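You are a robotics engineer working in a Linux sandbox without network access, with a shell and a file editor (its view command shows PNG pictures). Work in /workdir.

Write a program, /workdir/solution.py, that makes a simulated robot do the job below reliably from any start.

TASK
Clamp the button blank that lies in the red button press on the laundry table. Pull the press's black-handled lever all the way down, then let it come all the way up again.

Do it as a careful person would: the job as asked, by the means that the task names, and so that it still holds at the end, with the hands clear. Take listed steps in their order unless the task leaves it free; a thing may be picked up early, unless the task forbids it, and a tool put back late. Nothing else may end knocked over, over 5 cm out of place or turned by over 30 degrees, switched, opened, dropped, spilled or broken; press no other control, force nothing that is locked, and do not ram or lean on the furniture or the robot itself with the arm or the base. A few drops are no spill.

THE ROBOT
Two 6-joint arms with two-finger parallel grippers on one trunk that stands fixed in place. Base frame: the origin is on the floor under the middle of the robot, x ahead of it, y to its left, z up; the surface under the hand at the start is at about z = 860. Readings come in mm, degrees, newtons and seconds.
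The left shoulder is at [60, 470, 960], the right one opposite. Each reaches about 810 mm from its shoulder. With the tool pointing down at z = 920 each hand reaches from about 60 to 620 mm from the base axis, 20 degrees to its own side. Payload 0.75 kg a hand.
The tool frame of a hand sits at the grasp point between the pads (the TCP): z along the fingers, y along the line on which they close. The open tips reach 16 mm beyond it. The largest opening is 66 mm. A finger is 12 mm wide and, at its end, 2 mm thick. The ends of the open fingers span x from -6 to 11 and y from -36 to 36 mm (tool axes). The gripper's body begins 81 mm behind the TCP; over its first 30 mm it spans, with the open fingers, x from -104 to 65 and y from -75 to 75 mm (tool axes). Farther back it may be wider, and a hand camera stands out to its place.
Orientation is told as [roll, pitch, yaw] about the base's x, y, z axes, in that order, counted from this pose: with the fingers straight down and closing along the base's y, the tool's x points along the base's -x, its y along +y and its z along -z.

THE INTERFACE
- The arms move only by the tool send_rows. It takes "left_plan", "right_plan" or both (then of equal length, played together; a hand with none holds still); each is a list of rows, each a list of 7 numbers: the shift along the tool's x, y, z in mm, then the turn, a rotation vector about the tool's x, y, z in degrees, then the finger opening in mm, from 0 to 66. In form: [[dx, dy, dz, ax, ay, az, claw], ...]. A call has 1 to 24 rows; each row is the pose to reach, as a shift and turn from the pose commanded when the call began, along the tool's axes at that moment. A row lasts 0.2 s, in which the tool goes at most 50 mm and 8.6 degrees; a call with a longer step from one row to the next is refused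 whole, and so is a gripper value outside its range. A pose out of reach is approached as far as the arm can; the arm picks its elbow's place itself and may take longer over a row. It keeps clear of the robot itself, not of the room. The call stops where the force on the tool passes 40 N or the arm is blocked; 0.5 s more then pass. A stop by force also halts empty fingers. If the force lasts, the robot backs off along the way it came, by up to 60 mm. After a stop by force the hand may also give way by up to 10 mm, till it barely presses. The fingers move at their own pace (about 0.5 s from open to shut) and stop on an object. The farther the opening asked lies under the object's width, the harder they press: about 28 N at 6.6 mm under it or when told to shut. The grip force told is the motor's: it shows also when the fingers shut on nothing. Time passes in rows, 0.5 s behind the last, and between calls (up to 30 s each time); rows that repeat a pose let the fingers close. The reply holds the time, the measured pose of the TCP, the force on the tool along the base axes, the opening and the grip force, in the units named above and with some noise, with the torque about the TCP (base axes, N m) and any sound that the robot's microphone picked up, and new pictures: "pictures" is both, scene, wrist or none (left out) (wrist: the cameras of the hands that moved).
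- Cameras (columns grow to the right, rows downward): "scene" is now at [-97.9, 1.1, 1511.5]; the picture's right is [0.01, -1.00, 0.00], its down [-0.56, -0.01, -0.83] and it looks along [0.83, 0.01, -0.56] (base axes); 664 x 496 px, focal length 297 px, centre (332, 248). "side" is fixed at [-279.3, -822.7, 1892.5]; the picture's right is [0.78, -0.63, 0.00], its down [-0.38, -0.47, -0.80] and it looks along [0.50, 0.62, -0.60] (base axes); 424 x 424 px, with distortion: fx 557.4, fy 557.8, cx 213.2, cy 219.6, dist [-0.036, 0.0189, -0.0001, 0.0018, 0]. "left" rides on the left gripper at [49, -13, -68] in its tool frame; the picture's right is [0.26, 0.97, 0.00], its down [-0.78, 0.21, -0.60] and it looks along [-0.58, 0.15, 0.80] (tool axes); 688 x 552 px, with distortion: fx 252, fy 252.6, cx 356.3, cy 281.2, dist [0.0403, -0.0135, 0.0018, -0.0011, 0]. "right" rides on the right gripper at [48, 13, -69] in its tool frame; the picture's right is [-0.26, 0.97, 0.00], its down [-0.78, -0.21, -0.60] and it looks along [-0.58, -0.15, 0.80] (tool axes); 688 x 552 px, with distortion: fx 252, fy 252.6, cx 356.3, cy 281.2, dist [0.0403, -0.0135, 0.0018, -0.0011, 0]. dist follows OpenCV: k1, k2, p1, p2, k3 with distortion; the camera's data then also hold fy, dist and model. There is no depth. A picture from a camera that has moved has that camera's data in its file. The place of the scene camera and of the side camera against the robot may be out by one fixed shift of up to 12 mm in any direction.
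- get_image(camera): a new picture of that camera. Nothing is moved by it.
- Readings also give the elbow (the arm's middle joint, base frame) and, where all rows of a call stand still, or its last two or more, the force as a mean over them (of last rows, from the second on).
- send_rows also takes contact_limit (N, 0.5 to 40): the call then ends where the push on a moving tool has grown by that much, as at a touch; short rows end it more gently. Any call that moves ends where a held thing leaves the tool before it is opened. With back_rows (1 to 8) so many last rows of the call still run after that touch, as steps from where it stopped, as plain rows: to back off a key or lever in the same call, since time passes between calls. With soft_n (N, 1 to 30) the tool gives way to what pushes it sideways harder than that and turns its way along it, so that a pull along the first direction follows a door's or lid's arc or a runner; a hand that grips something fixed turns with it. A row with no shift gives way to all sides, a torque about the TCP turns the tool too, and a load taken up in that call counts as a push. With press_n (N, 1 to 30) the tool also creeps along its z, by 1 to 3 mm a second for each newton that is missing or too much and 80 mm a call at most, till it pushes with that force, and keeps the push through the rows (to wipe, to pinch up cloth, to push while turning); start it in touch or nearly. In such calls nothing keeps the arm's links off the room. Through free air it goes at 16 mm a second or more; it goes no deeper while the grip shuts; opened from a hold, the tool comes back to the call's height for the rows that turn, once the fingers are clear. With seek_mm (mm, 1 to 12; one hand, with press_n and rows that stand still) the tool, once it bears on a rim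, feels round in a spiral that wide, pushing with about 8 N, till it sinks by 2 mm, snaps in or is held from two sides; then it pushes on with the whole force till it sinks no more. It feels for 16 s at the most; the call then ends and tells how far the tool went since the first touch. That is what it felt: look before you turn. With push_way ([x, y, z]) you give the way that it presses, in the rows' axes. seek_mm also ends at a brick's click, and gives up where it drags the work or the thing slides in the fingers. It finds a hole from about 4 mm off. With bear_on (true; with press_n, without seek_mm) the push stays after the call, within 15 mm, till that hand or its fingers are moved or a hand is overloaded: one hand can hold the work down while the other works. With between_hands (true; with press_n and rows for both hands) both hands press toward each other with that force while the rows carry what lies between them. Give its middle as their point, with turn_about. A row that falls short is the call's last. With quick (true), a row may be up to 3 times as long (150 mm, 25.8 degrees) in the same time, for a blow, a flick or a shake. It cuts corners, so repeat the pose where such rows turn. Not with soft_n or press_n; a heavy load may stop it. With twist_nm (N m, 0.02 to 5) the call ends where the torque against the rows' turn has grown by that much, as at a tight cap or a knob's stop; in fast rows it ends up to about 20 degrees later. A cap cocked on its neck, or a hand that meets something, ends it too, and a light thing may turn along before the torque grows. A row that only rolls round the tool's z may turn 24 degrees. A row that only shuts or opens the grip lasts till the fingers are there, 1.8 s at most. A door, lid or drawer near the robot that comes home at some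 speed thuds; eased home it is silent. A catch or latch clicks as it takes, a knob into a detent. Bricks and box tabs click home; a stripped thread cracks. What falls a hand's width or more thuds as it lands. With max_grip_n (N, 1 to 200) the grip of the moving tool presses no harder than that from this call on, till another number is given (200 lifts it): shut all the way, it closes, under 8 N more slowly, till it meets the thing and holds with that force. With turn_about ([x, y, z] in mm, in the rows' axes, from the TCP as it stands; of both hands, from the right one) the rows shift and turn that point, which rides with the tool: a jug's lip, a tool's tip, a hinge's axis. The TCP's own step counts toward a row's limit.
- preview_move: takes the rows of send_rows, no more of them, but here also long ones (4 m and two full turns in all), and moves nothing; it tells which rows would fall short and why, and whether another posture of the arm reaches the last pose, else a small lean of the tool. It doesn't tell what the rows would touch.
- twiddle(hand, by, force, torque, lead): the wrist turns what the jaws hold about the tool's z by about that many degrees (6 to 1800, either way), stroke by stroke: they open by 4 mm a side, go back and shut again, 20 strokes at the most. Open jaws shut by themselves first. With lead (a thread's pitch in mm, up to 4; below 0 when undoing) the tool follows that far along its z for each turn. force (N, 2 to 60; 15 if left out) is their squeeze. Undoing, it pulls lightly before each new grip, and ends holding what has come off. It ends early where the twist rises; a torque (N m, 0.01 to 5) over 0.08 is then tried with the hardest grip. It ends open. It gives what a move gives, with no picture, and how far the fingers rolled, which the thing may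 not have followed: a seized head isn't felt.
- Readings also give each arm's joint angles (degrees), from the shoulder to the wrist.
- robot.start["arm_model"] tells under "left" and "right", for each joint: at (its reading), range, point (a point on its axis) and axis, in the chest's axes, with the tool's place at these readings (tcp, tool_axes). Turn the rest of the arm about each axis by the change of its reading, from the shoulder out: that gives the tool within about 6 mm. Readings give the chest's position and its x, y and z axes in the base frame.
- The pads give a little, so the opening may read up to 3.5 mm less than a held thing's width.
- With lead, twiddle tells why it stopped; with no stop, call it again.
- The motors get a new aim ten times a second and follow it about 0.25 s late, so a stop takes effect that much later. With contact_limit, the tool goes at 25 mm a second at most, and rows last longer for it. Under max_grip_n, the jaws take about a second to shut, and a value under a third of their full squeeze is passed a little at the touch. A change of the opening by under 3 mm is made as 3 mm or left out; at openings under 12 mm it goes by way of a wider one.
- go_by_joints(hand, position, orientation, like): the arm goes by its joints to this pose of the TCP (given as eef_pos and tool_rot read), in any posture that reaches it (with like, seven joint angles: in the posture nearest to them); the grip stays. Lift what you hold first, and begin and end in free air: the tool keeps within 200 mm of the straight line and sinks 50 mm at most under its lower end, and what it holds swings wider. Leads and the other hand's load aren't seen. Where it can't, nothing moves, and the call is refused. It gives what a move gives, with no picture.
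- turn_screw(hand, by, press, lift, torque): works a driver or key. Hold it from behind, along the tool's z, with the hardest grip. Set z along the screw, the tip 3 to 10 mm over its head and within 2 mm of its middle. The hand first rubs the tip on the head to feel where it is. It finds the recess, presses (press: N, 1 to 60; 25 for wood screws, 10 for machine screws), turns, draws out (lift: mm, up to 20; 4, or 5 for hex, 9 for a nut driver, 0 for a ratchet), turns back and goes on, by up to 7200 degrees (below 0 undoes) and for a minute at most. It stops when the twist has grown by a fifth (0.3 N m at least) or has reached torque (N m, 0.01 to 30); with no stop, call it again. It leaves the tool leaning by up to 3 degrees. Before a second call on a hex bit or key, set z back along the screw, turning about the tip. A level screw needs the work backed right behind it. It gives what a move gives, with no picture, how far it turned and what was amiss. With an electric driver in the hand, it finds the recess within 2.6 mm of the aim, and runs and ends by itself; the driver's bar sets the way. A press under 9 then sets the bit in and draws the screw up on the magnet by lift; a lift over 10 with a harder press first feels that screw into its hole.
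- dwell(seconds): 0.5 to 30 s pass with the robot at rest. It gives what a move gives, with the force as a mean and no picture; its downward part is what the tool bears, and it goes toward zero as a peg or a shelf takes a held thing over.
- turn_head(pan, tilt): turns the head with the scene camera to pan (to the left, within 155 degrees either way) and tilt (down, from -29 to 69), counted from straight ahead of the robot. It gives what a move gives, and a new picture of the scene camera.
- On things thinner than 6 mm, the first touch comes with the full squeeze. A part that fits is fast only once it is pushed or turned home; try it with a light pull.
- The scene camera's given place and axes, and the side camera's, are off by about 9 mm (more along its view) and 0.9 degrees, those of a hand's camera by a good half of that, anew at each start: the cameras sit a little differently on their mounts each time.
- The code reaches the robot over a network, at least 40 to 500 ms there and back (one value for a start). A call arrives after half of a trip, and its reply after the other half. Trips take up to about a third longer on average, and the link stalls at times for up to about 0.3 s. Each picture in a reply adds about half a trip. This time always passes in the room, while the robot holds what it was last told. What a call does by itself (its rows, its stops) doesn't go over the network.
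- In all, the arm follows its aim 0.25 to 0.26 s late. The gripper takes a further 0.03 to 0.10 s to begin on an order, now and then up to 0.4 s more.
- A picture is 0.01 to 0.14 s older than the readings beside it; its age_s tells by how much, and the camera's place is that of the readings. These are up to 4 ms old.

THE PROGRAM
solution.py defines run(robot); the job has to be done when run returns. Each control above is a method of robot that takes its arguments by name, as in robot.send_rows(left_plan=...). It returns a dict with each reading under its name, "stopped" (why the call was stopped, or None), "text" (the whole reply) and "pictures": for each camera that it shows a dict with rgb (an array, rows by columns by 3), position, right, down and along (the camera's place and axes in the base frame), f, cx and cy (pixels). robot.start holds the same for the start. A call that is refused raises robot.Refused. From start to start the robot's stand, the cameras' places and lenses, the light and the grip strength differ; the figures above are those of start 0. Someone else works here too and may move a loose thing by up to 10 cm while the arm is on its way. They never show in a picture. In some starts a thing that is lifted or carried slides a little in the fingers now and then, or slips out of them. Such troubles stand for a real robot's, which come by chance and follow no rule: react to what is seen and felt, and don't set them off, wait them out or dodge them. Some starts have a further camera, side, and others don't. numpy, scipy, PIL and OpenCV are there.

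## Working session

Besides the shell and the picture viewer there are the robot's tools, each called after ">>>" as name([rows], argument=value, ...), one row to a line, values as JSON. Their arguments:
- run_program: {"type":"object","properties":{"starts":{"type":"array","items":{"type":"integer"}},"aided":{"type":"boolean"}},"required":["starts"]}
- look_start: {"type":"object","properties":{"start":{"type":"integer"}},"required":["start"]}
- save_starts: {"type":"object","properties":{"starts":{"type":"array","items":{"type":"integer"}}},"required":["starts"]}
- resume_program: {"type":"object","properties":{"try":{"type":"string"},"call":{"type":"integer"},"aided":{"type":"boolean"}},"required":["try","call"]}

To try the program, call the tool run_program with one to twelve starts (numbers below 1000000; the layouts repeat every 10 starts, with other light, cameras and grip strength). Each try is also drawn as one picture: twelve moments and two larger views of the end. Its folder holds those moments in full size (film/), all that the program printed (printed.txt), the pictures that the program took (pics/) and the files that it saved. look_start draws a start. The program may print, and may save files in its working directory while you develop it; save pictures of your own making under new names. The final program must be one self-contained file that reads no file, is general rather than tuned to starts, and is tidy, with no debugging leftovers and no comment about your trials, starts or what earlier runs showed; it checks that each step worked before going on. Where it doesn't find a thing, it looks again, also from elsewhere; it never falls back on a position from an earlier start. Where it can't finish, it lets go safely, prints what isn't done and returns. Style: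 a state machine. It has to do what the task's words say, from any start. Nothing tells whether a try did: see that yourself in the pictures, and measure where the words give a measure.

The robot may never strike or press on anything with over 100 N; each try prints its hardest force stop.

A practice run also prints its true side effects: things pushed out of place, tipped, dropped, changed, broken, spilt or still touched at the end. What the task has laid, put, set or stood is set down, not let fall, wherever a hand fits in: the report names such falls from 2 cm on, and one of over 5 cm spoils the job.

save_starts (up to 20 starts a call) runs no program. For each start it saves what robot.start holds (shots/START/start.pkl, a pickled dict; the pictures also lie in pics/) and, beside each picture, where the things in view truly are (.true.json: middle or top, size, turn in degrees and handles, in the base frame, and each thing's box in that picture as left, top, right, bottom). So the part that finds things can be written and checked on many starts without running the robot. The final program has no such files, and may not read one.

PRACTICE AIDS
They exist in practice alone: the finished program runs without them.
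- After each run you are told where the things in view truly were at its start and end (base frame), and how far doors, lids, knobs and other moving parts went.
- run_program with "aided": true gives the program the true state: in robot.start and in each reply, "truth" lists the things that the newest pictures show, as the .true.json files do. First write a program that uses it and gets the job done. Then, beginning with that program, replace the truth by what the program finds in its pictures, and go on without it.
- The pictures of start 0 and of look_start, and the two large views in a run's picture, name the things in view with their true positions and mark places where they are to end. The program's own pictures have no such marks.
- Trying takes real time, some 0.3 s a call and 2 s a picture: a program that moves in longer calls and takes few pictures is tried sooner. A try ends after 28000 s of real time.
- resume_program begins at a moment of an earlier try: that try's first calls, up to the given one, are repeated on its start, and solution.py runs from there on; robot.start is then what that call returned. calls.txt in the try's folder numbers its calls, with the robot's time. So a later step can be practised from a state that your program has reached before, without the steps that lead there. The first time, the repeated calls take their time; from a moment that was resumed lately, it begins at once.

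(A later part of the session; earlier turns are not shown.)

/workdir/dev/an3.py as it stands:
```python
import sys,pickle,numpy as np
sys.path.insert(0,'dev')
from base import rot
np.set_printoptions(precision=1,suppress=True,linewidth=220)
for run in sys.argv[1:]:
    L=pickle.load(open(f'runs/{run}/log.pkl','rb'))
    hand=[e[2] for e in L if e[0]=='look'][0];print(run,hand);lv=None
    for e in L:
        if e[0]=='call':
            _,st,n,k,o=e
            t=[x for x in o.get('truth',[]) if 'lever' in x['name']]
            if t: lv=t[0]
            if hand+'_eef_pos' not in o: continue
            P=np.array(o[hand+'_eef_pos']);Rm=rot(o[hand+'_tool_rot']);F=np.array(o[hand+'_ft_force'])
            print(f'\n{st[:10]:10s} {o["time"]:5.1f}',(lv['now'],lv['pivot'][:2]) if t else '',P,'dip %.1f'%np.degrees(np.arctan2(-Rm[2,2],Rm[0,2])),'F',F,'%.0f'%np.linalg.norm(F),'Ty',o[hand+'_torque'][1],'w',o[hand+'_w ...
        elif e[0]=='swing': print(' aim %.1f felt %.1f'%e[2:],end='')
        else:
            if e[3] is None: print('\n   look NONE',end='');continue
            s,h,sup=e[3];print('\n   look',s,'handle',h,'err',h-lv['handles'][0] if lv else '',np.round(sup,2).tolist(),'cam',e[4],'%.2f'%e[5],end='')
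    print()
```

View /workdir/runs/008_start2/film.png

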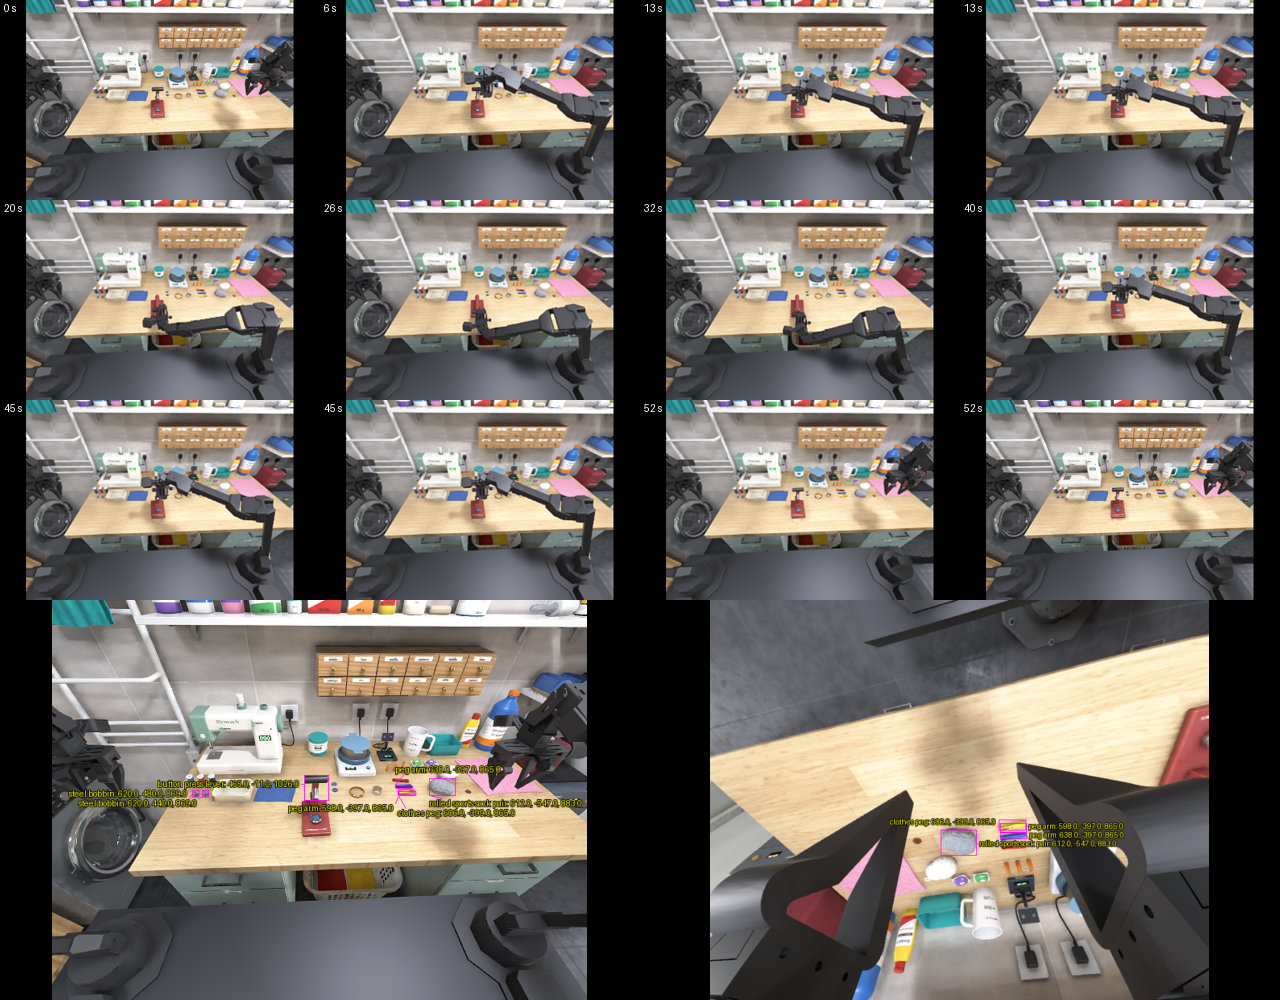

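>>> run_program(starts=[13,14,15,16,17,18,19,20], aided=true)

```text
start 13: the program ran to its end; ended at 97 s after 57 calls; force stops 1, the hardest at 40 N; side effects: none; picture: runs/009_start13/film.png
truly, at the start (base frame, mm): button press lever middle [469.0, 40.0, 1026.0], turned to -55.0 degrees (shut -55.0, open 0.0); rolled sports sock pair middle [612.0, -497.0, 883.0]; steel bobbin middle [620.0, 490.0, 869.0], turned -90.0 degrees; peg arm middle [598.0, -347.0, 865.0], turned to -0.0 degrees (shut 0.0, open 14.0); steel bobbin middle [620.0, 530.0, 869.0], turned -90.0 degrees; notions tray middle [620.0, 370.0, 880.0], turned -90.0 degrees; clothes peg middle [606.0, -349.0, 865.0], turned -82.0 degrees; coin middle [600.0, -620.0, 861.0], turned 90.0 degrees
truly, at the end (base frame, mm): button press lever middle [468.0, 39.0, 1026.0], turned to -55.0 degrees (shut -55.0, open 0.0); rolled sports sock pair middle [612.0, -497.0, 883.0]; steel bobbin middle [620.0, 490.0, 869.0], turned -90.0 degrees; steel bobbin middle [620.0, 530.0, 869.0], turned -90.0 degrees; notions tray middle [620.0, 370.0, 880.0], turned -90.0 degrees; peg arm middle [598.0, -347.0, 865.0], turned to -0.0 degrees (shut 0.0, open 14.0); clothes peg middle [606.0, -349.0, 865.0], turned -82.0 degrees; coin middle [600.0, -620.0, 861.0], turned 90.0 degrees
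truly, parts that move: button press lever turns from -55 (shut) to 0 (open) degrees: -55 at the start, -55 to 0 on the way, -55 at the end; peg arm turns from 0 (shut) to 14 (open) degrees: -0 at the start, -0 to -0 on the way, -0 at the end; bobbin winder slider slides from 0 (shut) to 30 (open) mm: 0 at the start, 0 to 0 on the way, 0 at the end; sewing machine handwheel turns from 0 (shut) to 360 (open) degrees: 0 at the start, 0 to 0 on the way, 0 at the end; ultrasonic start button slides from 0 (shut) to 4 (open) mm: -0 at the start, -0 to -0 on the way, -0 at the end
Setback: the push was cut short.
Done: the blank is clamped and the lever is all the way up again.

start 14: the program ran to its end; ended at 60 s after 31 calls; force stops 0; side effects: none; picture: runs/009_start14/film.png
truly, at the start (base frame, mm): button press lever middle [519.0, -10.0, 1026.0], turned to -55.0 degrees (shut -55.0, open 0.0)
truly, at the end (base frame, mm): button press lever middle [511.0, -11.0, 1026.0], turned to -55.0 degrees (shut -55.0, open 0.0)
truly, parts that move: button press lever turns from -55 (shut) to 0 (open) degrees: -55 at the start, -55 to 0 on the way, -55 at the end; bobbin winder slider slides from 0 (shut) to 30 (open) mm: 0 at the start, 0 to 0 on the way, 0 at the end; ultrasonic start button slides from 0 (shut) to 4 (open) mm: -0 at the start, -0 to -0 on the way, -0 at the end; sewing machine handwheel turns from 0 (shut) to 360 (open) degrees: 0 at the start, 0 to 0 on the way, 0 at the end
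Done: the blank is clamped and the lever is all the way up again.

start 15: the program ran to its end; ended at 54 s after 31 calls; force stops 0; side effects: none; picture: runs/009_start15/film.png
truly, at the start (base frame, mm): button press lever middle [469.0, -10.0, 1026.0], turned to -55.0 degrees (shut -55.0, open 0.0); rolled sports sock pair middle [612.0, -547.0, 883.0]; peg arm middle [598.0, -397.0, 865.0], turned to -0.0 degrees (shut 0.0, open 14.0); steel bobbin middle [620.0, 480.0, 869.0], turned -90.0 degrees; steel bobbin middle [620.0, 440.0, 869.0], turned -90.0 degrees; clothes peg middle [606.0, -399.0, 865.0], turned -82.0 degrees
truly, at the end (base frame, mm): button press lever middle [456.0, -7.0, 1026.0], turned to -55.0 degrees (shut -55.0, open 0.0); rolled sports sock pair middle [612.0, -547.0, 883.0]; peg arm middle [598.0, -397.0, 865.0], turned to -0.0 degrees (shut 0.0, open 14.0); clothes peg middle [606.0, -399.0, 865.0], turned -82.0 degrees; steel bobbin middle [620.0, 480.0, 869.0], turned -90.0 degrees; steel bobbin middle [620.0, 440.0, 869.0], turned -90.0 degrees; peg arm middle [638.0, -397.0, 865.0], turned to -0.0 degrees (shut 0.0, open 14.0)
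truly, parts that move: button press lever turns from -55 (shut) to 0 (open) degrees: -55 at the start, -55 to 0 on the way, -55 at the end; peg arm turns from 0 (shut) to 14 (open) degrees: -0 at the start, -0 to -0 on the way, -0 at the end; sewing machine handwheel turns from 0 (shut) to 360 (open) degrees: 0 at the start, 0 to 0 on the way, 0 at the end; peg arm turns from 0 (shut) to 14 (open) degrees: -0 at the start, -0 to -0 on the way, -0 at the end; peg arm turns from 0 (shut) to 14 (open) degrees: -0 at the start, -0 to -0 on the way, -0 at the end
Done: the blank is clamped and the lever is all the way up again.

start 16: the program ran to its end; ended at 50 s after 30 calls; force stops 0; side effects: none; picture: runs/009_start16/film.png
truly, at the start (base frame, mm): button press lever middle [469.0, 40.0, 1026.0], turned to -55.0 degrees (shut -55.0, open 0.0); rolled sports sock pair middle [612.0, -497.0, 883.0]; steel bobbin middle [620.0, 490.0, 869.0], turned -90.0 degrees; steel bobbin middle [620.0, 530.0, 869.0], turned -90.0 degrees; peg arm middle [598.0, -347.0, 865.0], turned to -0.0 degrees (shut 0.0, open 14.0); notions tray middle [620.0, 370.0, 880.0], turned -90.0 degrees; clothes peg middle [606.0, -349.0, 865.0], turned -82.0 degrees; coin middle [600.0, -620.0, 861.0], turned 90.0 degrees
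truly, at the end (base frame, mm): button press lever middle [465.0, 41.0, 1026.0], turned to -55.0 degrees (shut -55.0, open 0.0); rolled sports sock pair middle [612.0, -497.0, 883.0]; steel bobbin middle [620.0, 490.0, 869.0], turned -90.0 degrees; steel bobbin middle [620.0, 530.0, 869.0], turned -90.0 degrees; notions tray middle [620.0, 370.0, 880.0], turned -90.0 degrees; peg arm middle [598.0, -347.0, 865.0], turned to -0.0 degrees (shut 0.0, open 14.0); clothes peg middle [606.0, -349.0, 865.0], turned -82.0 degrees; coin middle [600.0, -620.0, 861.0], turned 90.0 degrees
truly, parts that move: button press lever turns from -55 (shut) to 0 (open) degrees: -55 at the start, -55 to 0 on the way, -55 at the end; peg arm turns from 0 (shut) to 14 (open) degrees: -0 at the start, -0 to -0 on the way, -0 at the end; bobbin winder slider slides from 0 (shut) to 30 (open) mm: 0 at the start, 0 to 0 on the way, 0 at the end; ultrasonic start button slides from 0 (shut) to 4 (open) mm: -0 at the start, -0 to -0 on the way, -0 at the end; sewing machine handwheel turns from 0 (shut) to 360 (open) degrees: 0 at the start, 0 to 0 on the way, 0 at the end
Done: the blank is clamped and the lever is all the way up again.

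start 17: the program ran to its end; ended at 104 s after 60 calls; force stops 1, the hardest at 40 N; side effects: none; picture: runs/009_start17/film.png
truly, at the start (base frame, mm): button press lever middle [519.0, -10.0, 1026.0], turned to -55.0 degrees (shut -55.0, open 0.0)
truly, at the end (base frame, mm): button press lever middle [509.0, -5.0, 1026.0], turned to -55.0 degrees (shut -55.0, open 0.0)
truly, parts that move: button press lever turns from -55 (shut) to 0 (open) degrees: -55 at the start, -55 to 0 on the way, -55 at the end; bobbin winder slider slides from 0 (shut) to 30 (open) mm: 0 at the start, 0 to 0 on the way, 0 at the end; sewing machine handwheel turns from 0 (shut) to 360 (open) degrees: 0 at the start, 0 to 0 on the way, 0 at the end
Setback: the push was cut short.
Done: the blank is clamped and the lever is all the way up again.

start 18: the program ran to its end; ended at 60 s after 32 calls; force stops 0; side effects: none; picture: runs/009_start18/film.png
truly, at the start (base frame, mm): button press lever middle [469.0, -10.0, 1026.0], turned to -55.0 degrees (shut -55.0, open 0.0); rolled sports sock pair middle [612.0, -547.0, 883.0]; peg arm middle [598.0, -397.0, 865.0], turned to -0.0 degrees (shut 0.0, open 14.0); clothes peg middle [606.0, -399.0, 865.0], turned -82.0 degrees; steel bobbin middle [620.0, 480.0, 869.0], turned -90.0 degrees; steel bobbin middle [620.0, 440.0, 869.0], turned -90.0 degrees
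truly, at the end (base frame, mm): button press lever middle [462.0, -11.0, 1026.0], turned to -55.0 degrees (shut -55.0, open 0.0); rolled sports sock pair middle [612.0, -547.0, 883.0]; peg arm middle [598.0, -397.0, 865.0], turned to -0.0 degrees (shut 0.0, open 14.0); clothes peg middle [606.0, -399.0, 865.0], turned -82.0 degrees; steel bobbin middle [620.0, 480.0, 869.0], turned -90.0 degrees; steel bobbin middle [620.0, 440.0, 869.0], turned -90.0 degrees; peg arm middle [638.0, -397.0, 865.0], turned to -0.0 degrees (shut 0.0, open 14.0)
truly, parts that move: button press lever turns from -55 (shut) to 0 (open) degrees: -55 at the start, -55 to 0 on the way, -55 at the end; peg arm turns from 0 (shut) to 14 (open) degrees: -0 at the start, -0 to -0 on the way, -0 at the end; sewing machine handwheel turns from 0 (shut) to 360 (open) degrees: 0 at the start, 0 to 0 on the way, 0 at the end; peg arm turns from 0 (shut) to 14 (open) degrees: -0 at the start, -0 to -0 on the way, -0 at the end; peg arm turns from 0 (shut) to 14 (open) degrees: -0 at the start, -0 to -0 on the way, -0 at the end
Done: the blank is clamped and the lever is all the way up again.

start 19: the program ran to its end; ended at 52 s after 30 calls; force stops 0; side effects: none; picture: runs/009_start19/film.png
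truly, at the start (base frame, mm): button press lever middle [469.0, 40.0, 1026.0], turned to -55.0 degrees (shut -55.0, open 0.0); rolled sports sock pair middle [612.0, -497.0, 883.0]; steel bobbin middle [620.0, 490.0, 869.0], turned -90.0 degrees; peg arm middle [598.0, -347.0, 865.0], turned to -0.0 degrees (shut 0.0, open 14.0); steel bobbin middle [620.0, 530.0, 869.0], turned -90.0 degrees; clothes peg middle [606.0, -349.0, 865.0], turned -82.0 degrees; notions tray middle [620.0, 370.0, 880.0], turned -90.0 degrees; coin middle [600.0, -620.0, 861.0], turned 90.0 degrees
truly, at the end (base frame, mm): button press lever middle [464.0, 41.0, 1026.0], turned to -55.0 degrees (shut -55.0, open 0.0); rolled sports sock pair middle [612.0, -497.0, 883.0]; steel bobbin middle [620.0, 490.0, 869.0], turned -90.0 degrees; steel bobbin middle [620.0, 530.0, 869.0], turned -90.0 degrees; peg arm middle [598.0, -347.0, 865.0], turned to -0.0 degrees (shut 0.0, open 14.0); notions tray middle [620.0, 370.0, 880.0], turned -90.0 degrees; clothes peg middle [606.0, -349.0, 865.0], turned -82.0 degrees
truly, parts that move: button press lever turns from -55 (shut) to 0 (open) degrees: -55 at the start, -55 to 0 on the way, -55 at the end; peg arm turns from 0 (shut) to 14 (open) degrees: -0 at the start, -0 to -0 on the way, -0 at the end; bobbin winder slider slides from 0 (shut) to 30 (open) mm: 0 at the start, 0 to 0 on the way, 0 at the end; ultrasonic start button slides from 0 (shut) to 4 (open) mm: -0 at the start, -0 to -0 on the way, -0 at the end; sewing machine handwheel turns from 0 (shut) to 360 (open) degrees: 0 at the start, 0 to 0 on the way, 0 at the end
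Done: the blank is clamped and the lever is all the way up again.

start 20: the program ran to its end; ended at 63 s after 31 calls; force stops 0; side effects: none; picture: runs/009_start20/film.png
truly, at the start (base frame, mm): button press lever middle [469.0, 40.0, 1026.0], turned to -55.0 degrees (shut -55.0, open 0.0); rolled sports sock pair middle [612.0, -497.0, 883.0]; steel bobbin middle [620.0, 490.0, 869.0], turned -90.0 degrees; peg arm middle [598.0, -347.0, 865.0], turned to -0.0 degrees (shut 0.0, open 14.0); steel bobbin middle [620.0, 530.0, 869.0], turned -90.0 degrees; notions tray middle [620.0, 370.0, 880.0], turned -90.0 degrees; clothes peg middle [606.0, -349.0, 865.0], turned -82.0 degrees; coin middle [600.0, -620.0, 861.0], turned 90.0 degrees
truly, at the end (base frame, mm): button press lever middle [466.0, 43.0, 1026.0], turned to -55.0 degrees (shut -55.0, open 0.0); rolled sports sock pair middle [612.0, -497.0, 883.0]; steel bobbin middle [620.0, 490.0, 869.0], turned -90.0 degrees; steel bobbin middle [620.0, 530.0, 869.0], turned -90.0 degrees; notions tray middle [620.0, 370.0, 880.0], turned -90.0 degrees; peg arm middle [598.0, -347.0, 865.0], turned to -0.0 degrees (shut 0.0, open 14.0); clothes peg middle [606.0, -349.0, 865.0], turned -82.0 degrees; coin middle [600.0, -620.0, 861.0], turned 90.0 degrees
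truly, parts that move: button press lever turns from -55 (shut) to 0 (open) degrees: -55 at the start, -55 to 0 on the way, -55 at the end; peg arm turns from 0 (shut) to 14 (open) degrees: -0 at the start, -0 to -0 on the way, -0 at the end; bobbin winder slider slides from 0 (shut) to 30 (open) mm: 0 at the start, 0 to 0 on the way, 0 at the end; ultrasonic start button slides from 0 (shut) to 4 (open) mm: -0 at the start, -0 to -0 on the way, -0 at the end; sewing machine handwheel turns from 0 (shut) to 360 (open) degrees: 0 at the start, 0 to 0 on the way, 0 at the end
Done: the blank is clamped and the lever is all the way up again.
```

```bash
cd /workdir && python dev/an3.py 009_start13 009_start17 | grep -v "^step_back\|^withdraw\|^take_pos\|^approach" | cut -c1-170
```

```text
009_start13 left

   look [537.5  46.9 863.2   2.7  55.2   0.1   3.3] handle [ 437.8   42.3 1084. ] err [2.8 2.3 4. ] [1.0, 1.0, 0.84, 1.0] cam [ 9.1 -3.1 -4.6] 0.88
   look [532.9  40.4 862.4   2.2  55.4  -0.1   3.5] handle [ 433.7   36.6 1083.5] err [-1.3 -3.4  3.5] [1.0, 1.0, 1.0, 1.0] cam [ 9.1 -3.1 -4.6] 0.88
   look [532.9  37.4 863.    1.6  55.   -0.2   3.1] handle [ 432.7   34.6 1083.4] err [-2.3 -5.4  3.4] [1.0, 0.9, 0.95, 1.0] cam [ 9.1 -3.1 -4.6] 0.88
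grasp       11.1 (-55.0, [535.0, 40.0]) [ 434.7   37.3 1081.4] dip 51.5 F [-6.7  7.1  0. ] 10 Ty 0.2 w 20.5  
pull        13.6 (-44.7, [535.0, 40.0]) [ 411.4   36.3 1060.3] dip 49.8 F [ 11.9 -15.4  13.5] 24 Ty -0.35 w 20.2   aim 41.0 felt 44.5
pull        16.0 (-33.0, [535.0, 40.0]) [ 387.4   32.9 1034.9] dip 39.2 F [  9.4 -15.5  16. ] 24 Ty -0.63 w 20.3   aim 27.0 felt 32.9
pull        18.5 (-21.7, [535.0, 40.0]) [ 368.5   29.  1006. ] dip 27.5 F [ 3.4 -9.  18. ] 20 Ty -0.25 w 20.2   aim 13.0 felt 21.6
pull        20.7 (-10.8, [535.0, 40.0]) [357.1  24.9 974.5] dip 16.9 F [-9.7  3.7 24. ] 26 Ty -0.21 w 20.2   aim 0.0 felt 10.9
press_home  21.8 (-10.5, [535.0, 40.0]) [357.1  24.8 973.7] dip 16.9 F [-9.9  8.7 24.4] 28 Ty -0.84 w 20.3   aim -1.5 felt 10.6
press_home  22.9 (-8.5, [536.0, 40.0]) [356.5  24.2 967.9] dip 16.8 F [-11.    5.5  25.7] 28 Ty -0.45 w 21.0   aim -3.0 felt 8.8
press_home  23.9 (-7.1, [536.0, 40.0]) [355.5  23.8 963.4] dip 15.0 F [-10.6   4.8  24.8] 27 Ty -0.43 w 21.0   aim -4.5 felt 7.3
press_home  24.9 (-5.7, [536.0, 40.0]) [355.   23.2 959.1] dip 13.9 F [-11.9   4.6  25.2] 28 Ty -0.43 w 21.0   aim -6.0 felt 5.9
press_home  26.0 (-3.8, [536.0, 40.0]) [354.2  22.9 953.6] dip 12.2 F [-11.9   5.3  24.7] 28 Ty -0.39 w 21.0   aim -7.5 felt 4.1
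press_home  27.1 (-2.2, [536.0, 40.0]) [353.5  22.3 948.3] dip 10.5 F [-10.3   2.4  23.3] 26 Ty -0.32 w 21.0 thud  aim -9.0 felt 2.4
press_home  28.1 (-1.0, [536.0, 40.0]) [353.2  22.  944.6] dip 9.0 F [-11.3  -0.3  23.8] 26 Ty -0.26 w 20.8   aim -10.5 felt 1.3
press_home  29.2 (0.0, [536.0, 40.0]) [352.9  21.9 941.4] dip 7.8 F [-11.8   3.8  25.6] 28 Ty -0.29 w 20.6   aim -12.0 felt 0.2
press_home  30.2 (0.0, [536.0, 40.0]) [353.   21.7 941.3] dip 7.4 F [-13.5   7.   28.3] 32 Ty -0.32 w 20.6   aim -13.5 felt 0.2
press_home  31.4 (-3.1, [536.0, 40.0]) [353.5  21.2 950.3] dip 6.0 F [-3.1  6.5  8.7] 11 Ty 0.55 w 20.2  stopped in row 2 (left hand): the force on the tool passed its li
ease_up     32.5 (-3.3, [536.0, 40.0]) [353.7  21.2 951.1] dip 6.0 F [-3.3  6.6  7.4] 10 Ty 0.47 w 19.8   aim 3.1 felt 3.3
ease_up     37.9 (-48.1, [536.0, 39.0]) [ 420.8   31.1 1065.9] dip 43.1 F [-6.4 19.3 -0.2] 20 Ty -0.05 w 19.7  
ease_up     38.8 (-48.2, [536.0, 39.0]) [ 421.    31.1 1066.1] dip 43.1 F [-7.  18.5  0.2] 20 Ty -0.02 w 19.7   aim 50.0 felt 48.2
let_go      41.8 (-55.0, [536.0, 39.0]) [ 416.5   25.4 1068.4] dip 43.4 F [0.2 0.  4.3] 4 Ty 0.28 w 65.9  
let_go      43.5 (-55.0, [536.0, 39.0]) [ 431.4   32.4 1077.8] dip 51.9 F [-11.1  16.8  -7.5] 21 Ty -0.2 w 65.9  
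   look [538.4  45.3 863.    4.   55.2   0.1   3.1] handle [ 438.8   38.4 1083.7] err [3.8 1.4 3.7] [1.0, 1.0, 1.0, 1.0] cam [ 9.1 -3.1 -4.6] 0.88
   look [533.2  40.3 862.8   3.4  55.5   0.    3.6] handle [ 434.2   34.3 1083.9] err [-0.8 -2.7  3.9] [1.0, 1.0, 1.0, 1.0] cam [ 9.1 -3.1 -4.6] 0.88
   look [533.   37.2 863.4   3.   55.   -0.2   3.3] handle [ 432.8   31.9 1083.8] err [-2.2 -5.1  3.8] [1.0, 0.83, 0.79, 1.0] cam [ 9.1 -3.1 -4.6] 0.88
grasp       56.6 (-54.9, [536.0, 39.0]) [ 434.9   33.1 1081.1] dip 51.0 F [-8.6 16.6 -0.8] 19 Ty 0.09 w 20.3  
pull        59.0 (-44.9, [536.0, 39.0]) [ 412.4   31.8 1060.9] dip 49.4 F [ 10.5 -13.7  14.2] 22 Ty -0.25 w 20.2   aim 41.0 felt 44.9
pull        61.5 (-33.6, [536.0, 39.0]) [ 389.1   28.1 1036.9] dip 39.6 F [ 11.7 -16.1  15.3] 25 Ty -0.79 w 20.3   aim 27.0 felt 33.7
pull        63.9 (-22.3, [536.0, 39.0]) [ 370.3   23.7 1008.1] dip 28.1 F [ 6.4 -4.5 17.4] 19 Ty -0.27 w 20.2   aim 13.0 felt 22.5
pull        66.2 (-11.3, [536.0, 39.0]) [358.6  19.8 976.4] dip 17.4 F [-6.6  1.7 23.4] 24 Ty -0.51 w 20.3   aim 0.0 felt 11.5
press_home  67.2 (-11.0, [536.0, 39.0]) [358.3  19.8 975.6] dip 17.2 F [-8.   7.7 25.6] 28 Ty -0.96 w 20.3   aim -1.5 felt 11.3
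press_home  68.3 (-9.2, [536.0, 39.0]) [357.6  19.3 970.2] dip 17.5 F [-10.1  11.5  25.5] 30 Ty -0.65 w 21.1   aim -3.0 felt 9.5
press_home  69.4 (-7.5, [536.0, 39.0]) [357.3  17.9 965.2] dip 16.0 F [-8.5  5.8 25.4] 27 Ty -0.39 w 21.3   aim -4.5 felt 7.9
press_home  70.4 (-6.0, [536.0, 39.0]) [356.5  17.  960.5] dip 14.3 F [-9.7  4.9 25.9] 28 Ty -0.47 w 21.3   aim -6.0 felt 6.4
press_home  71.5 (-4.3, [536.0, 39.0]) [355.6  16.5 955.4] dip 12.9 F [-9.2  3.8 23.7] 26 Ty -0.35 w 21.3   aim -7.5 felt 4.7
press_home  72.5 (-2.4, [536.0, 39.0]) [355.3  15.8 949.7] dip 11.2 F [-12.1   7.8  24.7] 29 Ty -0.36 w 21.3 thud  aim -9.0 felt 2.9
press_home  73.6 (-0.7, [537.0, 39.0]) [355.   15.  944.2] dip 9.2 F [-11.4  11.3  24.1] 29 Ty -0.29 w 21.1   aim -10.5 felt 1.1
press_home  74.6 (0.0, [537.0, 39.0]) [355.1  14.8 942.2] dip 8.0 F [-11.5  14.8  25.6] 32 Ty -0.26 w 21.0   aim -12.0 felt 0.5
press_home  75.7 (0.0, [537.0, 39.0]) [355.1  14.7 942.2] dip 7.5 F [-10.3  11.1  28.7] 32 Ty -0.3 w 20.6   aim -13.5 felt 0.5
press_home  76.7 (0.0, [537.0, 39.0]) [355.2  14.5 942. ] dip 7.1 F [-13.8  14.4  31.6] 37 Ty -0.32 w 20.6   aim -15.0 felt 0.4
ease_up     79.2 (-4.9, [537.0, 39.0]) [356.   15.8 956.7] dip 9.4 F [  3.  -13.3   6.9] 15 Ty -0.26 w 19.8   aim 0.4 felt 5.2
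ease_up     84.6 (-48.6, [534.0, 40.0]) [ 419.6   33.5 1067. ] dip 51.0 F [-7.6 15.5 -2.3] 17 Ty 0.02 w 19.8  
ease_up     85.7 (-50.2, [534.0, 40.0]) [ 423.3   33.9 1069.9] dip 51.2 F [-7.1 16.4 -3. ] 18 Ty 0.09 w 19.8   aim 50.0 felt 49.7
let_go      88.8 (-55.0, [534.0, 40.0]) [ 422.8   33.  1072.7] dip 51.3 F [-4.4  7.3 -1.4] 9 Ty -0.07 w 65.4  
let_go      90.2 (-55.0, [534.0, 40.0]) [ 434.1   30.4 1081.1] dip 51.1 F [-12.4  16.2  -9.1] 22 Ty -0.26 w 65.4  
   look [536.1  46.2 863.8   3.7  55.1   0.1   3.1] handle [ 436.3   39.7 1084.4] err [3.3 0.7 4.4] [1.0, 1.0, 1.0, 1.0] cam [ 9.1 -3.1 -4.6] 0.88
009_start17 right

   look [580.  -13.4 857.6  -1.1  55.4  -2.1  -0.3] handle [ 480.7  -11.5 1078.7] err [-4.3 -1.5 -1.3] [1.0, 1.0, 0.9, 1.0] cam [ 1.  -1.9 -2.4] 0.99
   look [579.6 -12.2 857.9  -1.1  55.5  -2.1  -0.2] handle [ 480.5  -10.3 1079.1] err [-4.5 -0.3 -0.9] [1.0, 0.98, 1.0, 1.0] cam [ 1.  -1.9 -2.4] 0.99
   look [581.2 -12.4 859.   -1.2  55.1  -2.1  -0.6] handle [ 481.1  -10.4 1079.5] err [-3.9 -0.4 -0.5] [1.0, 0.88, 0.85, 1.0] cam [ 1.  -1.9 -2.4] 0.99
grasp       11.2 (-55.0, [585.0, -10.0]) [ 483.3   -9.5 1077.3] dip 51.6 F [-13.2 -17.4  -1.9] 22 Ty -0.45 w 20.5  
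pull        13.7 (-43.9, [585.0, -10.0]) [ 459.    -9.8 1053.8] dip 50.4 F [14.7 19.5 13. ] 28 Ty 0.14 w 20.2   aim 41.1 felt 43.8
pull        16.2 (-31.2, [585.0, -10.0]) [ 436.5  -10.7 1022.9] dip 39.9 F [13.9 17.4 10.7] 25 Ty 0.12 w 20.0   aim 27.1 felt 30.8
pull        18.7 (-22.3, [584.0, -9.0]) [425.  -13.1 998.1] dip 26.1 F [10.6  8.4 12.6] 18 Ty 0.31 w 20.0   aim 13.1 felt 21.5
pull        21.0 (-13.6, [584.0, -9.0]) [418.4 -12.7 972.3] dip 16.5 F [-0.5 -7.5 21.9] 23 Ty 0.35 w 20.0   aim 0.0 felt 12.4
press_home  22.1 (-11.3, [584.0, -9.0]) [417.5 -12.6 965.3] dip 18.6 F [-3.7 -7.6 18. ] 20 Ty -0.63 w 20.0   aim -1.5 felt 10.0
press_home  23.2 (-10.4, [584.0, -9.0]) [417.3 -11.9 962.6] dip 16.7 F [ 0.2 -5.5 20.9] 22 Ty 0.4 w 20.0   aim -3.0 felt 9.1
press_home  24.3 (-9.5, [584.0, -9.0]) [417.4 -11.1 959.7] dip 15.7 F [-2.7 -9.7 23.1] 25 Ty 0.35 w 20.0   aim -4.5 felt 8.1
press_home  25.4 (-8.3, [584.0, -9.0]) [416.6 -10.8 956.4] dip 14.5 F [-1.7 -6.6 23.3] 24 Ty 0.34 w 20.0   aim -6.0 felt 6.9
press_home  26.5 (-6.9, [584.0, -9.0]) [416.3 -10.8 952.1] dip 13.4 F [-3.5 -8.3 23.2] 25 Ty 0.32 w 20.0   aim -7.5 felt 5.4
press_home  27.6 (-5.7, [584.0, -9.0]) [416.5 -10.3 948.4] dip 12.1 F [-3.3 -8.3 23.4] 25 Ty 0.34 w 20.0   aim -9.0 felt 4.1
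press_home  28.7 (-4.0, [584.0, -9.0]) [416.2 -10.2 943.7] dip 10.6 F [-3.7 -7.9 23.3] 25 Ty 0.35 w 20.0   aim -10.5 felt 2.5
press_home  29.8 (-2.3, [584.0, -9.0]) [416.3  -9.7 938.6] dip 8.7 F [-3.7 -8.5 22.8] 25 Ty 0.4 w 20.0 thud  aim -12.0 felt 0.7
press_home  30.9 (-1.4, [584.0, -9.0]) [416.3  -9.8 935.8] dip 7.9 F [ -2.7 -13.   25. ] 28 Ty 0.32 w 20.0   aim -13.5 felt -0.2
press_home  32.0 (-0.7, [584.0, -9.0]) [416.   -9.9 933.9] dip 7.6 F [ -5.7 -18.3  26.8] 33 Ty 0.14 w 20.0   aim -15.0 felt -0.9
press_home  33.1 (-0.2, [584.0, -9.0]) [416.4 -10.  932.3] dip 7.4 F [ -6.  -15.2  27.9] 32 Ty 0.04 w 20.0   aim -16.5 felt -1.4
press_home  34.3 (-7.6, [584.0, -9.0]) [419.4  -9.4 954.9] dip 4.7 F [-2.  -7.8 14.1] 16 Ty 0.63 w 19.8  stopped in row 2 (right hand): the force on the tool passed its l
ease_up     35.4 (-7.8, [584.0, -9.0]) [419.7  -9.5 955.6] dip 4.6 F [-2.  -7.7 14.2] 16 Ty 0.59 w 19.5   aim 6.5 felt 6.8
ease_up     40.8 (-47.6, [584.0, -9.0]) [ 471.8   -5.9 1057.1] dip 39.8 F [-15.1 -17.3   1.3] 23 Ty 0.54 w 19.8   aim 50.0 felt 47.7
let_go      43.7 (-55.0, [584.0, -9.0]) [ 480.8  -10.4 1049.9] dip 40.0 F [1.7 0.9 4.7] 5 Ty -0.08 w 66.0  
let_go      45.6 (-55.0, [584.0, -9.0]) [ 480.8   -8.2 1074.4] dip 52.0 F [-16.3 -22.4 -10.9] 30 Ty -0.28 w 66.0  
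   look [580.1 -10.6 859.4  -1.6  55.1  -2.1  -0.6] handle [ 480.1   -7.8 1080. ] err [-3.9 -0.8 -0. ] [1.0, 1.0, 1.0, 1.0] cam [ 0.  -2.1 -2.2] 1.00
   look [578.4 -10.5 857.5  -1.7  55.6  -2.2  -0.2] handle [ 479.5   -7.6 1078.8] err [-4.5 -0.6 -1.2] [1.0, 1.0, 1.0, 1.0] cam [ 0.6 -1.9 -1.8] 1.00
   look [580.3 -10.2 858.5  -1.8  55.2  -2.1  -0.4] handle [ 480.5   -7.2 1079.2] err [-3.5 -0.2 -0.8] [1.0, 0.93, 0.84, 1.0] cam [ 0.6 -1.9 -1.8] 1.00
grasp       59.5 (-54.5, [584.0, -9.0]) [ 480.3   -6.4 1077.6] dip 51.1 F [ -8.7 -13.6  -0.7] 16 Ty 0.07 w 20.8  
pull        62.0 (-43.1, [584.0, -9.0]) [ 455.7   -6.4 1052.7] dip 50.2 F [16.  18.9 13.3] 28 Ty 0.06 w 20.2   aim 41.2 felt 43.6
pull        64.5 (-30.4, [584.0, -9.0]) [ 433.7   -6.8 1020.9] dip 39.8 F [15.1 17.2 10. ] 25 Ty 0.18 w 20.2   aim 27.2 felt 30.6
pull        67.1 (-21.9, [582.0, -7.0]) [421.3  -9.6 997.1] dip 25.7 F [11.7  5.8 12.8] 18 Ty 0.4 w 20.0   aim 13.2 felt 21.6
pull        69.3 (-13.0, [582.0, -7.0]) [414.5 -10.2 970.9] dip 16.7 F [ 1.6 -7.3 19.7] 21 Ty 0.29 w 20.0   aim 0.0 felt 12.4
press_home  70.4 (-10.9, [582.0, -7.0]) [413.1 -10.3 965. ] dip 18.6 F [  1.4 -10.4  17. ] 20 Ty -0.55 w 20.2   aim -1.5 felt 10.4
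press_home  71.5 (-10.1, [582.0, -7.0]) [413.3  -8.8 962.2] dip 17.3 F [ 1.1 -8.5 21.8] 23 Ty 0.31 w 20.0   aim -3.0 felt 9.5
press_home  72.6 (-8.9, [582.0, -7.0]) [412.6  -8.1 958.7] dip 16.0 F [-1.1 -8.7 21.9] 24 Ty 0.27 w 20.0   aim -4.5 felt 8.2
press_home  73.7 (-7.6, [582.0, -7.0]) [412.3  -7.7 954.6] dip 14.7 F [-0.5 -8.1 21.3] 23 Ty 0.3 w 20.0   aim -6.0 felt 6.9
press_home  74.8 (-5.9, [582.0, -7.0]) [412.   -7.9 949.7] dip 13.5 F [ -2.9 -13.1  23.5] 27 Ty 0.29 w 20.0   aim -7.5 felt 5.2
press_home  75.9 (-4.6, [582.0, -6.0]) [411.8  -6.1 945.5] dip 12.0 F [ 0.2 -6.4 23.2] 24 Ty 0.39 w 20.0   aim -9.0 felt 3.8
press_home  77.1 (-3.2, [582.0, -6.0]) [411.5  -6.3 941.3] dip 10.3 F [-0.1 -6.9 23. ] 24 Ty 0.43 w 20.0   aim -10.5 felt 2.3
press_home  78.2 (-1.9, [582.0, -6.0]) [411.8  -6.5 937.6] dip 9.0 F [ 1.4 -5.  22.8] 23 Ty 0.42 w 20.0 thud  aim -12.0 felt 1.1
press_home  79.3 (-0.8, [582.0, -6.0]) [411.8  -6.5 934. ] dip 7.9 F [  0.2 -10.2  24.5] 27 Ty 0.34 w 20.0   aim -13.5 felt -0.1
press_home  80.4 (-0.3, [582.0, -6.0]) [411.6  -6.8 932.8] dip 7.7 F [  0.4 -11.2  24.6] 27 Ty 0.29 w 20.0   aim -15.0 felt -0.5
press_home  81.5 (0.0, [582.0, -6.0]) [411.6  -6.5 931.6] dip 7.5 F [  0.  -13.3  27.7] 31 Ty 0.51 w 20.0   aim -16.5 felt -1.0
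press_home  82.6 (0.0, [582.0, -6.0]) [411.8  -6.5 931.5] dip 7.1 F [ -2.7 -19.2  32.2] 38 Ty 0.49 w 20.2   aim -18.0 felt -1.0
ease_up     85.3 (-7.2, [581.0, -5.0]) [412.2  -7.3 953.7] dip 9.0 F [11.   6.9  9.2] 16 Ty -0.07 w 20.0   aim -1.0 felt 6.5
ease_up     90.8 (-47.9, [575.0, -3.0]) [ 458.2   -6.2 1061.4] dip 50.8 F [ -9.5 -17.2   0.3] 20 Ty 0.02 w 20.0  
ease_up     92.1 (-51.8, [575.0, -3.0]) [ 467.6   -6.1 1068.5] dip 51.0 F [-10.8 -18.1  -1.2] 21 Ty -0.15 w 20.0   aim 50.0 felt 50.1
let_go      95.2 (-55.0, [575.0, -3.0]) [ 466.9   -6.3 1065.8] dip 51.6 F [ -9.7 -15.4  -6.7] 19 Ty -0.25 w 66.0  
let_go      96.9 (-55.0, [575.0, -3.0]) [ 480.4   -4.6 1076.1] dip 51.7 F [-16.  -22.5 -11.4] 30 Ty -0.27 w 66.0  
   look [571.2  -5.  858.9   1.2  55.2  -2.1  -0.5] handle [ 471.3   -7.1 1079.6] err [-3.7 -1.1 -0.4] [1.0, 1.0, 1.0, 1.0] cam [ 0.6 -1.9 -1.8] 1.00
```

```bash
cd /workdir && for s in 14 15 16 18 19 20; do python dev/an3.py 009_start$s > /tmp/o.txt; head -1 /tmp/o.txt; grep look /tmp/o.txt | sed -n 3p | cut -c1-170;  grep "^grasp" /tmp/o.txt| cut -c1-150; grep "^pull" /tmp/o.txt | tail -1| cut -c1-150; grep "^press_home" /tmp/o.txt | tail -4| cut -c1-150;  grep "^ease_up\|^let_go" /tmp/o.txt | head -4| cut -c1-150; done
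```

```text
009_start14 left
   look [578.7  -9.  862.5  -0.6  55.4   3.4  -0.5] handle [ 479.3   -8.  1083.5] err [-5.7  2.   3.5] [1.0, 0.85, 0.71, 1.0] cam [ 2.4 -2.9 -4.6] 0.97
grasp       12.5 (-54.6, [585.0, -10.0]) [ 480.1   -9.  1081.6] dip 51.9 F [-15.1  23.1  -4.9] 28 Ty -0.1 w 20.7  
pull        23.1 (-11.8, [584.0, -11.0]) [416.4  -1.3 965.4] dip 15.5 F [ 2.5  6.3 16. ] 17 Ty 0.18 w 20.0   aim 0.0 felt 9.2
press_home  33.1 (-1.2, [583.0, -11.0]) [414.4  -3.9 933.2] dip 9.0 F [-0.6  8.  18.4] 20 Ty 0.22 w 20.0   aim -12.0 felt -2.0
press_home  34.4 (-0.1, [583.0, -11.0]) [414.6  -4.  929.5] dip 9.0 F [-0.5 10.2 18.3] 21 Ty 0.24 w 20.0   aim -13.5 felt -3.3
press_home  35.6 (0.0, [583.0, -11.0]) [414.8  -4.1 929.2] dip 8.5 F [ 0.3  9.1 21.5] 23 Ty 0.47 w 20.0   aim -15.0 felt -3.4
press_home  36.9 (0.0, [583.0, -11.0]) [414.9  -4.2 929.2] dip 8.2 F [-2.6 12.7 24.7] 28 Ty 0.49 w 20.0   aim -16.5 felt -3.4
ease_up     39.4 (-3.8, [583.0, -11.0]) [414.7  -3.7 941.3] dip 9.7 F [ 9.4 -4.1  6.7] 12 Ty -0.05 w 20.0   aim -3.4 felt 0.8
ease_up     45.1 (-45.7, [577.0, -13.0]) [ 453.9   -7.7 1060.8] dip 51.6 F [-10.9  19.   -1. ] 22 Ty -0.09 w 20.0  
ease_up     46.7 (-50.9, [577.0, -13.0]) [ 466.4   -8.3 1071. ] dip 51.8 F [-13.1  22.   -3.7] 26 Ty -0.16 w 20.0   aim 50.0 felt 49.6
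let_go      49.8 (-55.0, [577.0, -13.0]) [ 467.2   -8.9 1070. ] dip 52.1 F [-5.8  9.3 -3.1] 11 Ty -0.18 w 65.9  
009_start15 right
   look [533.  -16.7 859.   -0.4  55.1  -3.5  -3.1] handle [ 432.9  -15.9 1079.5] err [-2.1 -5.9 -0.5] [1.0, 0.87, 0.85, 1.0] cam [ 0.4 -3.5 -0.1] 0.99
grasp       11.4 (-55.0, [535.0, -10.0]) [ 434.7  -14.4 1076.7] dip 51.5 F [-4.7 -8.1  0.5] 9 Ty 0.22 w 20.5  
pull        21.1 (-12.9, [533.0, -9.0]) [375.9 -20.7 965.4] dip 16.4 F [ 3.8 -9.8 19.8] 22 Ty 0.36 w 20.0   aim 0.0 felt 10.7
press_home  29.7 (-1.9, [533.0, -9.0]) [374.5 -19.5 932.9] dip 8.1 F [  1.4 -12.5  24.8] 28 Ty 0.35 w 19.6 thud  aim -12.0 felt -1.0
press_home  30.7 (-1.0, [533.0, -9.0]) [374.7 -19.6 930.3] dip 7.9 F [ 2.8 -8.9 25.4] 27 Ty 0.36 w 19.6   aim -13.5 felt -2.0
press_home  31.8 (0.0, [533.0, -9.0]) [374.6 -19.4 927. ] dip 7.8 F [  2.5 -12.8  27.2] 30 Ty 0.62 w 19.8   aim -15.0 felt -3.2
press_home  32.9 (0.0, [533.0, -9.0]) [374.7 -19.3 926.9] dip 7.5 F [ -2.3 -21.7  31.7] 38 Ty 0.62 w 19.8   aim -16.5 felt -3.2
ease_up     35.1 (-5.5, [532.0, -8.0]) [375.5 -19.5 944. ] dip 8.9 F [10.   2.8 10.2] 15 Ty -0.07 w 19.4   aim -3.2 felt 3.0
ease_up     40.6 (-48.0, [522.0, -5.0]) [ 409.8  -13.4 1057.9] dip 50.6 F [ -5.4 -11.7   1. ] 13 Ty -0.1 w 19.1  
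ease_up     42.1 (-52.6, [522.0, -5.0]) [ 421.4  -12.5 1066.6] dip 51.1 F [ -7.  -13.6   1.4] 15 Ty 0.07 w 19.1   aim 50.0 felt 49.5
let_go      45.0 (-55.0, [522.0, -5.0]) [ 422.1  -13.6 1066.5] dip 51.3 F [-5.4 -8.1 -1.6] 10 Ty 0.09 w 65.9  
009_start16 left
   look [531.5  36.5 861.8  -1.   55.2  -0.    1.1] handle [ 431.5   38.2 1082.4] err [-3.5 -1.8  2.4] [1.0, 0.95, 0.84, 1.0] cam [ 4.5 -0.4 -3.6] 0.88
grasp       10.3 (-54.7, [535.0, 40.0]) [ 430.9   34.9 1082. ] dip 51.9 F [-4.2  5.3  2.2] 7 Ty 0.38 w 20.8  
pull        19.5 (-9.8, [534.0, 40.0]) [360.   34.6 964. ] dip 15.9 F [-3.8  4.8 20. ] 21 Ty 0.17 w 20.2   aim 0.0 felt 8.6
press_home  26.3 (-0.8, [535.0, 39.0]) [358.8  33.3 936.1] dip 8.8 F [-5.8  6.4 21. ] 23 Ty -0.05 w 20.2   aim -10.5 felt -0.7
press_home  27.3 (0.0, [535.0, 39.0]) [359.   32.9 934. ] dip 8.5 F [-7.4  9.9 24.7] 28 Ty -0.06 w 20.2   aim -12.0 felt -1.4
press_home  28.2 (0.0, [535.0, 39.0]) [359.1  32.8 933.9] dip 8.1 F [-7.4  7.6 26.6] 29 Ty 0.11 w 20.2   aim -13.5 felt -1.4
press_home  29.2 (0.0, [535.0, 39.0]) [359.2  32.7 933.9] dip 7.8 F [-8.7 11.5 30.7] 34 Ty 0.26 w 20.2   aim -15.0 felt -1.4
ease_up     31.4 (-4.0, [535.0, 39.0]) [359.6  33.4 946.4] dip 9.8 F [ 5.5 -8.1  4.5] 11 Ty -0.18 w 19.8   aim -1.4 felt 2.8
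ease_up     36.8 (-47.0, [531.0, 40.0]) [ 410.9   36.2 1064. ] dip 51.4 F [-7.7 13.8 -0.1] 16 Ty 0.03 w 19.8  
ease_up     37.9 (-50.6, [531.0, 40.0]) [ 419.8   36.1 1070.7] dip 51.6 F [-8.2 14.2 -1.9] 17 Ty -0.06 w 19.8   aim 50.0 felt 50.0
let_go      41.7 (-55.0, [531.0, 40.0]) [ 421.    36.7 1071.1] dip 51.4 F [ 0.3 -0.4  1.5] 2 Ty 0.12 w 65.6  
009_start18 right
   look [524.2  -2.2 866.8   0.2  55.4  -3.2   1.8] handle [ 424.9   -2.6 1087.8] err [-10.1   7.4   7.8] [1.0, 0.88, 0.76, 1.0] cam [ 1.   2.9 -5.2] 0.99
grasp       12.0 (-54.6, [535.0, -10.0]) [ 426.    -1.4 1086.2] dip 51.7 F [-0.6 -0.6  2.6] 3 Ty 0.29 w 20.7  
pull        22.3 (-13.4, [535.0, -9.0]) [352.4   0.3 971.5] dip 15.9 F [-4.8 -7.2 19. ] 21 Ty 0.25 w 20.1   aim 0.0 felt 9.2
press_home  33.3 (-1.1, [535.0, -9.0]) [350.4   1.4 932.1] dip 9.0 F [ -6.8 -13.8  21.5] 26 Ty 0.15 w 19.8   aim -13.5 felt -3.8
press_home  34.6 (-0.1, [535.0, -9.0]) [350.5   1.5 928.9] dip 8.9 F [ -5.7 -11.5  21.5] 25 Ty 0.15 w 19.8   aim -15.0 felt -4.9
press_home  35.8 (0.0, [535.0, -9.0]) [350.6   1.6 928.6] dip 8.5 F [ -8.  -17.3  25.1] 32 Ty 0.41 w 19.8   aim -16.5 felt -5.0
press_home  37.0 (0.0, [535.0, -9.0]) [350.8   1.7 928.4] dip 8.1 F [ -9.9 -20.8  30. ] 38 Ty 0.39 w 19.8   aim -18.0 felt -5.1
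ease_up     39.4 (-4.0, [535.0, -9.0]) [351.3   1.6 941.7] dip 9.6 F [1.9 1.6 7.1] 8 Ty -0.17 w 19.8   aim -5.1 felt -0.7
ease_up     45.0 (-45.3, [528.0, -9.0]) [ 400.6   -4.1 1062.2] dip 50.8 F [ -4.3 -15.5  -0.6] 16 Ty -0.35 w 19.5  
ease_up     46.8 (-51.4, [528.0, -9.0]) [ 415.4   -3.9 1073.7] dip 51.8 F [ -9.6 -21.1  -2.2] 23 Ty 0.06 w 19.2   aim 50.0 felt 50.0
let_go      49.9 (-55.0, [528.0, -9.0]) [ 413.2   -2.  1075.4] dip 51.9 F [ -9.6 -19.6  -7.5] 23 Ty -0.19 w 66.0  
009_start19 left
   look [531.2  35.1 860.8  -2.4  55.2   0.8   1.4] handle [ 431.6   39.3 1081.6] err [-3.4 -0.7  1.6] [1.0, 0.85, 0.75, 1.0] cam [ 9.5 -2.5 -4. ] 0.92
grasp       10.6 (-54.6, [535.0, 40.0]) [ 431.7   35.1 1080.2] dip 52.1 F [-9.1 14.8 -0.1] 17 Ty -0.23 w 20.7  
pull        20.1 (-10.3, [534.0, 39.0]) [362.2  38.5 961.7] dip 15.6 F [-1.7  5.4 18.1] 19 Ty 0.18 w 20.2   aim 0.0 felt 8.2
press_home  27.5 (-0.7, [534.0, 39.0]) [361.4  37.8 932.5] dip 8.9 F [-2.8  6.6 20.6] 22 Ty 0.04 w 20.2   aim -10.5 felt -1.6
press_home  28.6 (-0.1, [534.0, 39.0]) [361.6  37.8 930.7] dip 8.7 F [-3.   9.5 22.9] 25 Ty -0.11 w 20.2   aim -12.0 felt -2.2
press_home  29.6 (0.0, [534.0, 39.0]) [361.7  37.7 930.4] dip 8.3 F [-5.6 14.1 26.7] 31 Ty 0.24 w 20.3   aim -13.5 felt -2.3
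press_home  30.6 (0.0, [534.0, 39.0]) [361.9  37.5 930.4] dip 7.8 F [-8.4 18.6 31.8] 38 Ty 0.42 w 20.4   aim -15.0 felt -2.3
ease_up     32.8 (-3.4, [534.0, 39.0]) [361.9  37.7 941. ] dip 9.9 F [ 6.1 -2.5  5.4] 9 Ty -0.15 w 19.9   aim -2.3 felt 1.3
ease_up     38.3 (-45.4, [530.0, 39.0]) [ 407.    37.1 1058.5] dip 51.7 F [-6.9 13.8  0. ] 15 Ty -0.01 w 19.9  
ease_up     39.7 (-50.6, [530.0, 39.0]) [ 419.2   37.  1068.8] dip 52.1 F [-6.6 13.6 -1.4] 15 Ty -0.13 w 19.9   aim 50.0 felt 49.6
let_go      43.4 (-55.0, [530.0, 39.0]) [ 420.    37.2 1069.1] dip 51.9 F [ 4.2 -7.1  4.7] 9 Ty 0.13 w 65.8  
009_start20 left
   look [530.8  31.6 864.4  -1.4  55.1  -1.1   3.7] handle [ 430.7   34.  1084.9] err [-4.3 -6.   4.9] [0.95, 0.98, 1.0, 1.0] cam [-1.   1.4 -2.1] 0.95
grasp       13.1 (-54.9, [535.0, 40.0]) [ 431.5   30.8 1083.7] dip 52.2 F [-7.1 10.4 -0.5] 13 Ty 0.13 w 20.6  
pull        23.9 (-10.5, [534.0, 40.0]) [352.   24.9 968.8] dip 16.0 F [-6.8  2.1 20. ] 21 Ty 0.19 w 20.4   aim 0.0 felt 8.7
press_home  34.7 (-0.4, [536.0, 40.0]) [350.4  22.2 937.1] dip 8.5 F [-15.    8.6  23.8] 29 Ty -0.34 w 20.4   aim -12.0 felt -1.4
press_home  36.1 (0.0, [536.0, 40.0]) [350.6  22.  935.8] dip 8.2 F [-13.8  11.5  26.6] 32 Ty -0.1 w 20.4   aim -13.5 felt -1.8
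press_home  37.4 (0.0, [536.0, 40.0]) [350.7  21.8 935.7] dip 7.7 F [-14.3  11.2  29.1] 34 Ty 0.04 w 20.4   aim -15.0 felt -1.8
press_home  38.8 (0.0, [536.0, 40.0]) [350.8  21.6 935.7] dip 7.3 F [-16.   15.2  33.4] 40 Ty 0.11 w 20.6   aim -16.5 felt -1.8
ease_up     41.5 (-4.3, [536.0, 40.0]) [351.5  22.2 949. ] dip 9.6 F [  1.5 -10.2   7. ] 12 Ty -0.19 w 19.9   aim -1.8 felt 2.4
ease_up     47.4 (-47.6, [532.0, 41.0]) [ 412.7   34.1 1066.9] dip 51.7 F [-6.9 16.  -1.1] 17 Ty -0.03 w 19.9  
ease_up     48.9 (-51.1, [532.0, 41.0]) [ 421.2   34.2 1073.3] dip 52.0 F [-9.3 17.5 -2.7] 20 Ty 0.06 w 19.9   aim 50.0 felt 50.3
let_go      52.2 (-55.0, [532.0, 41.0]) [ 421.    31.5 1075.1] dip 51.7 F [-0.9  2.2  3.7] 4 Ty 0.13 w 65.9  
```

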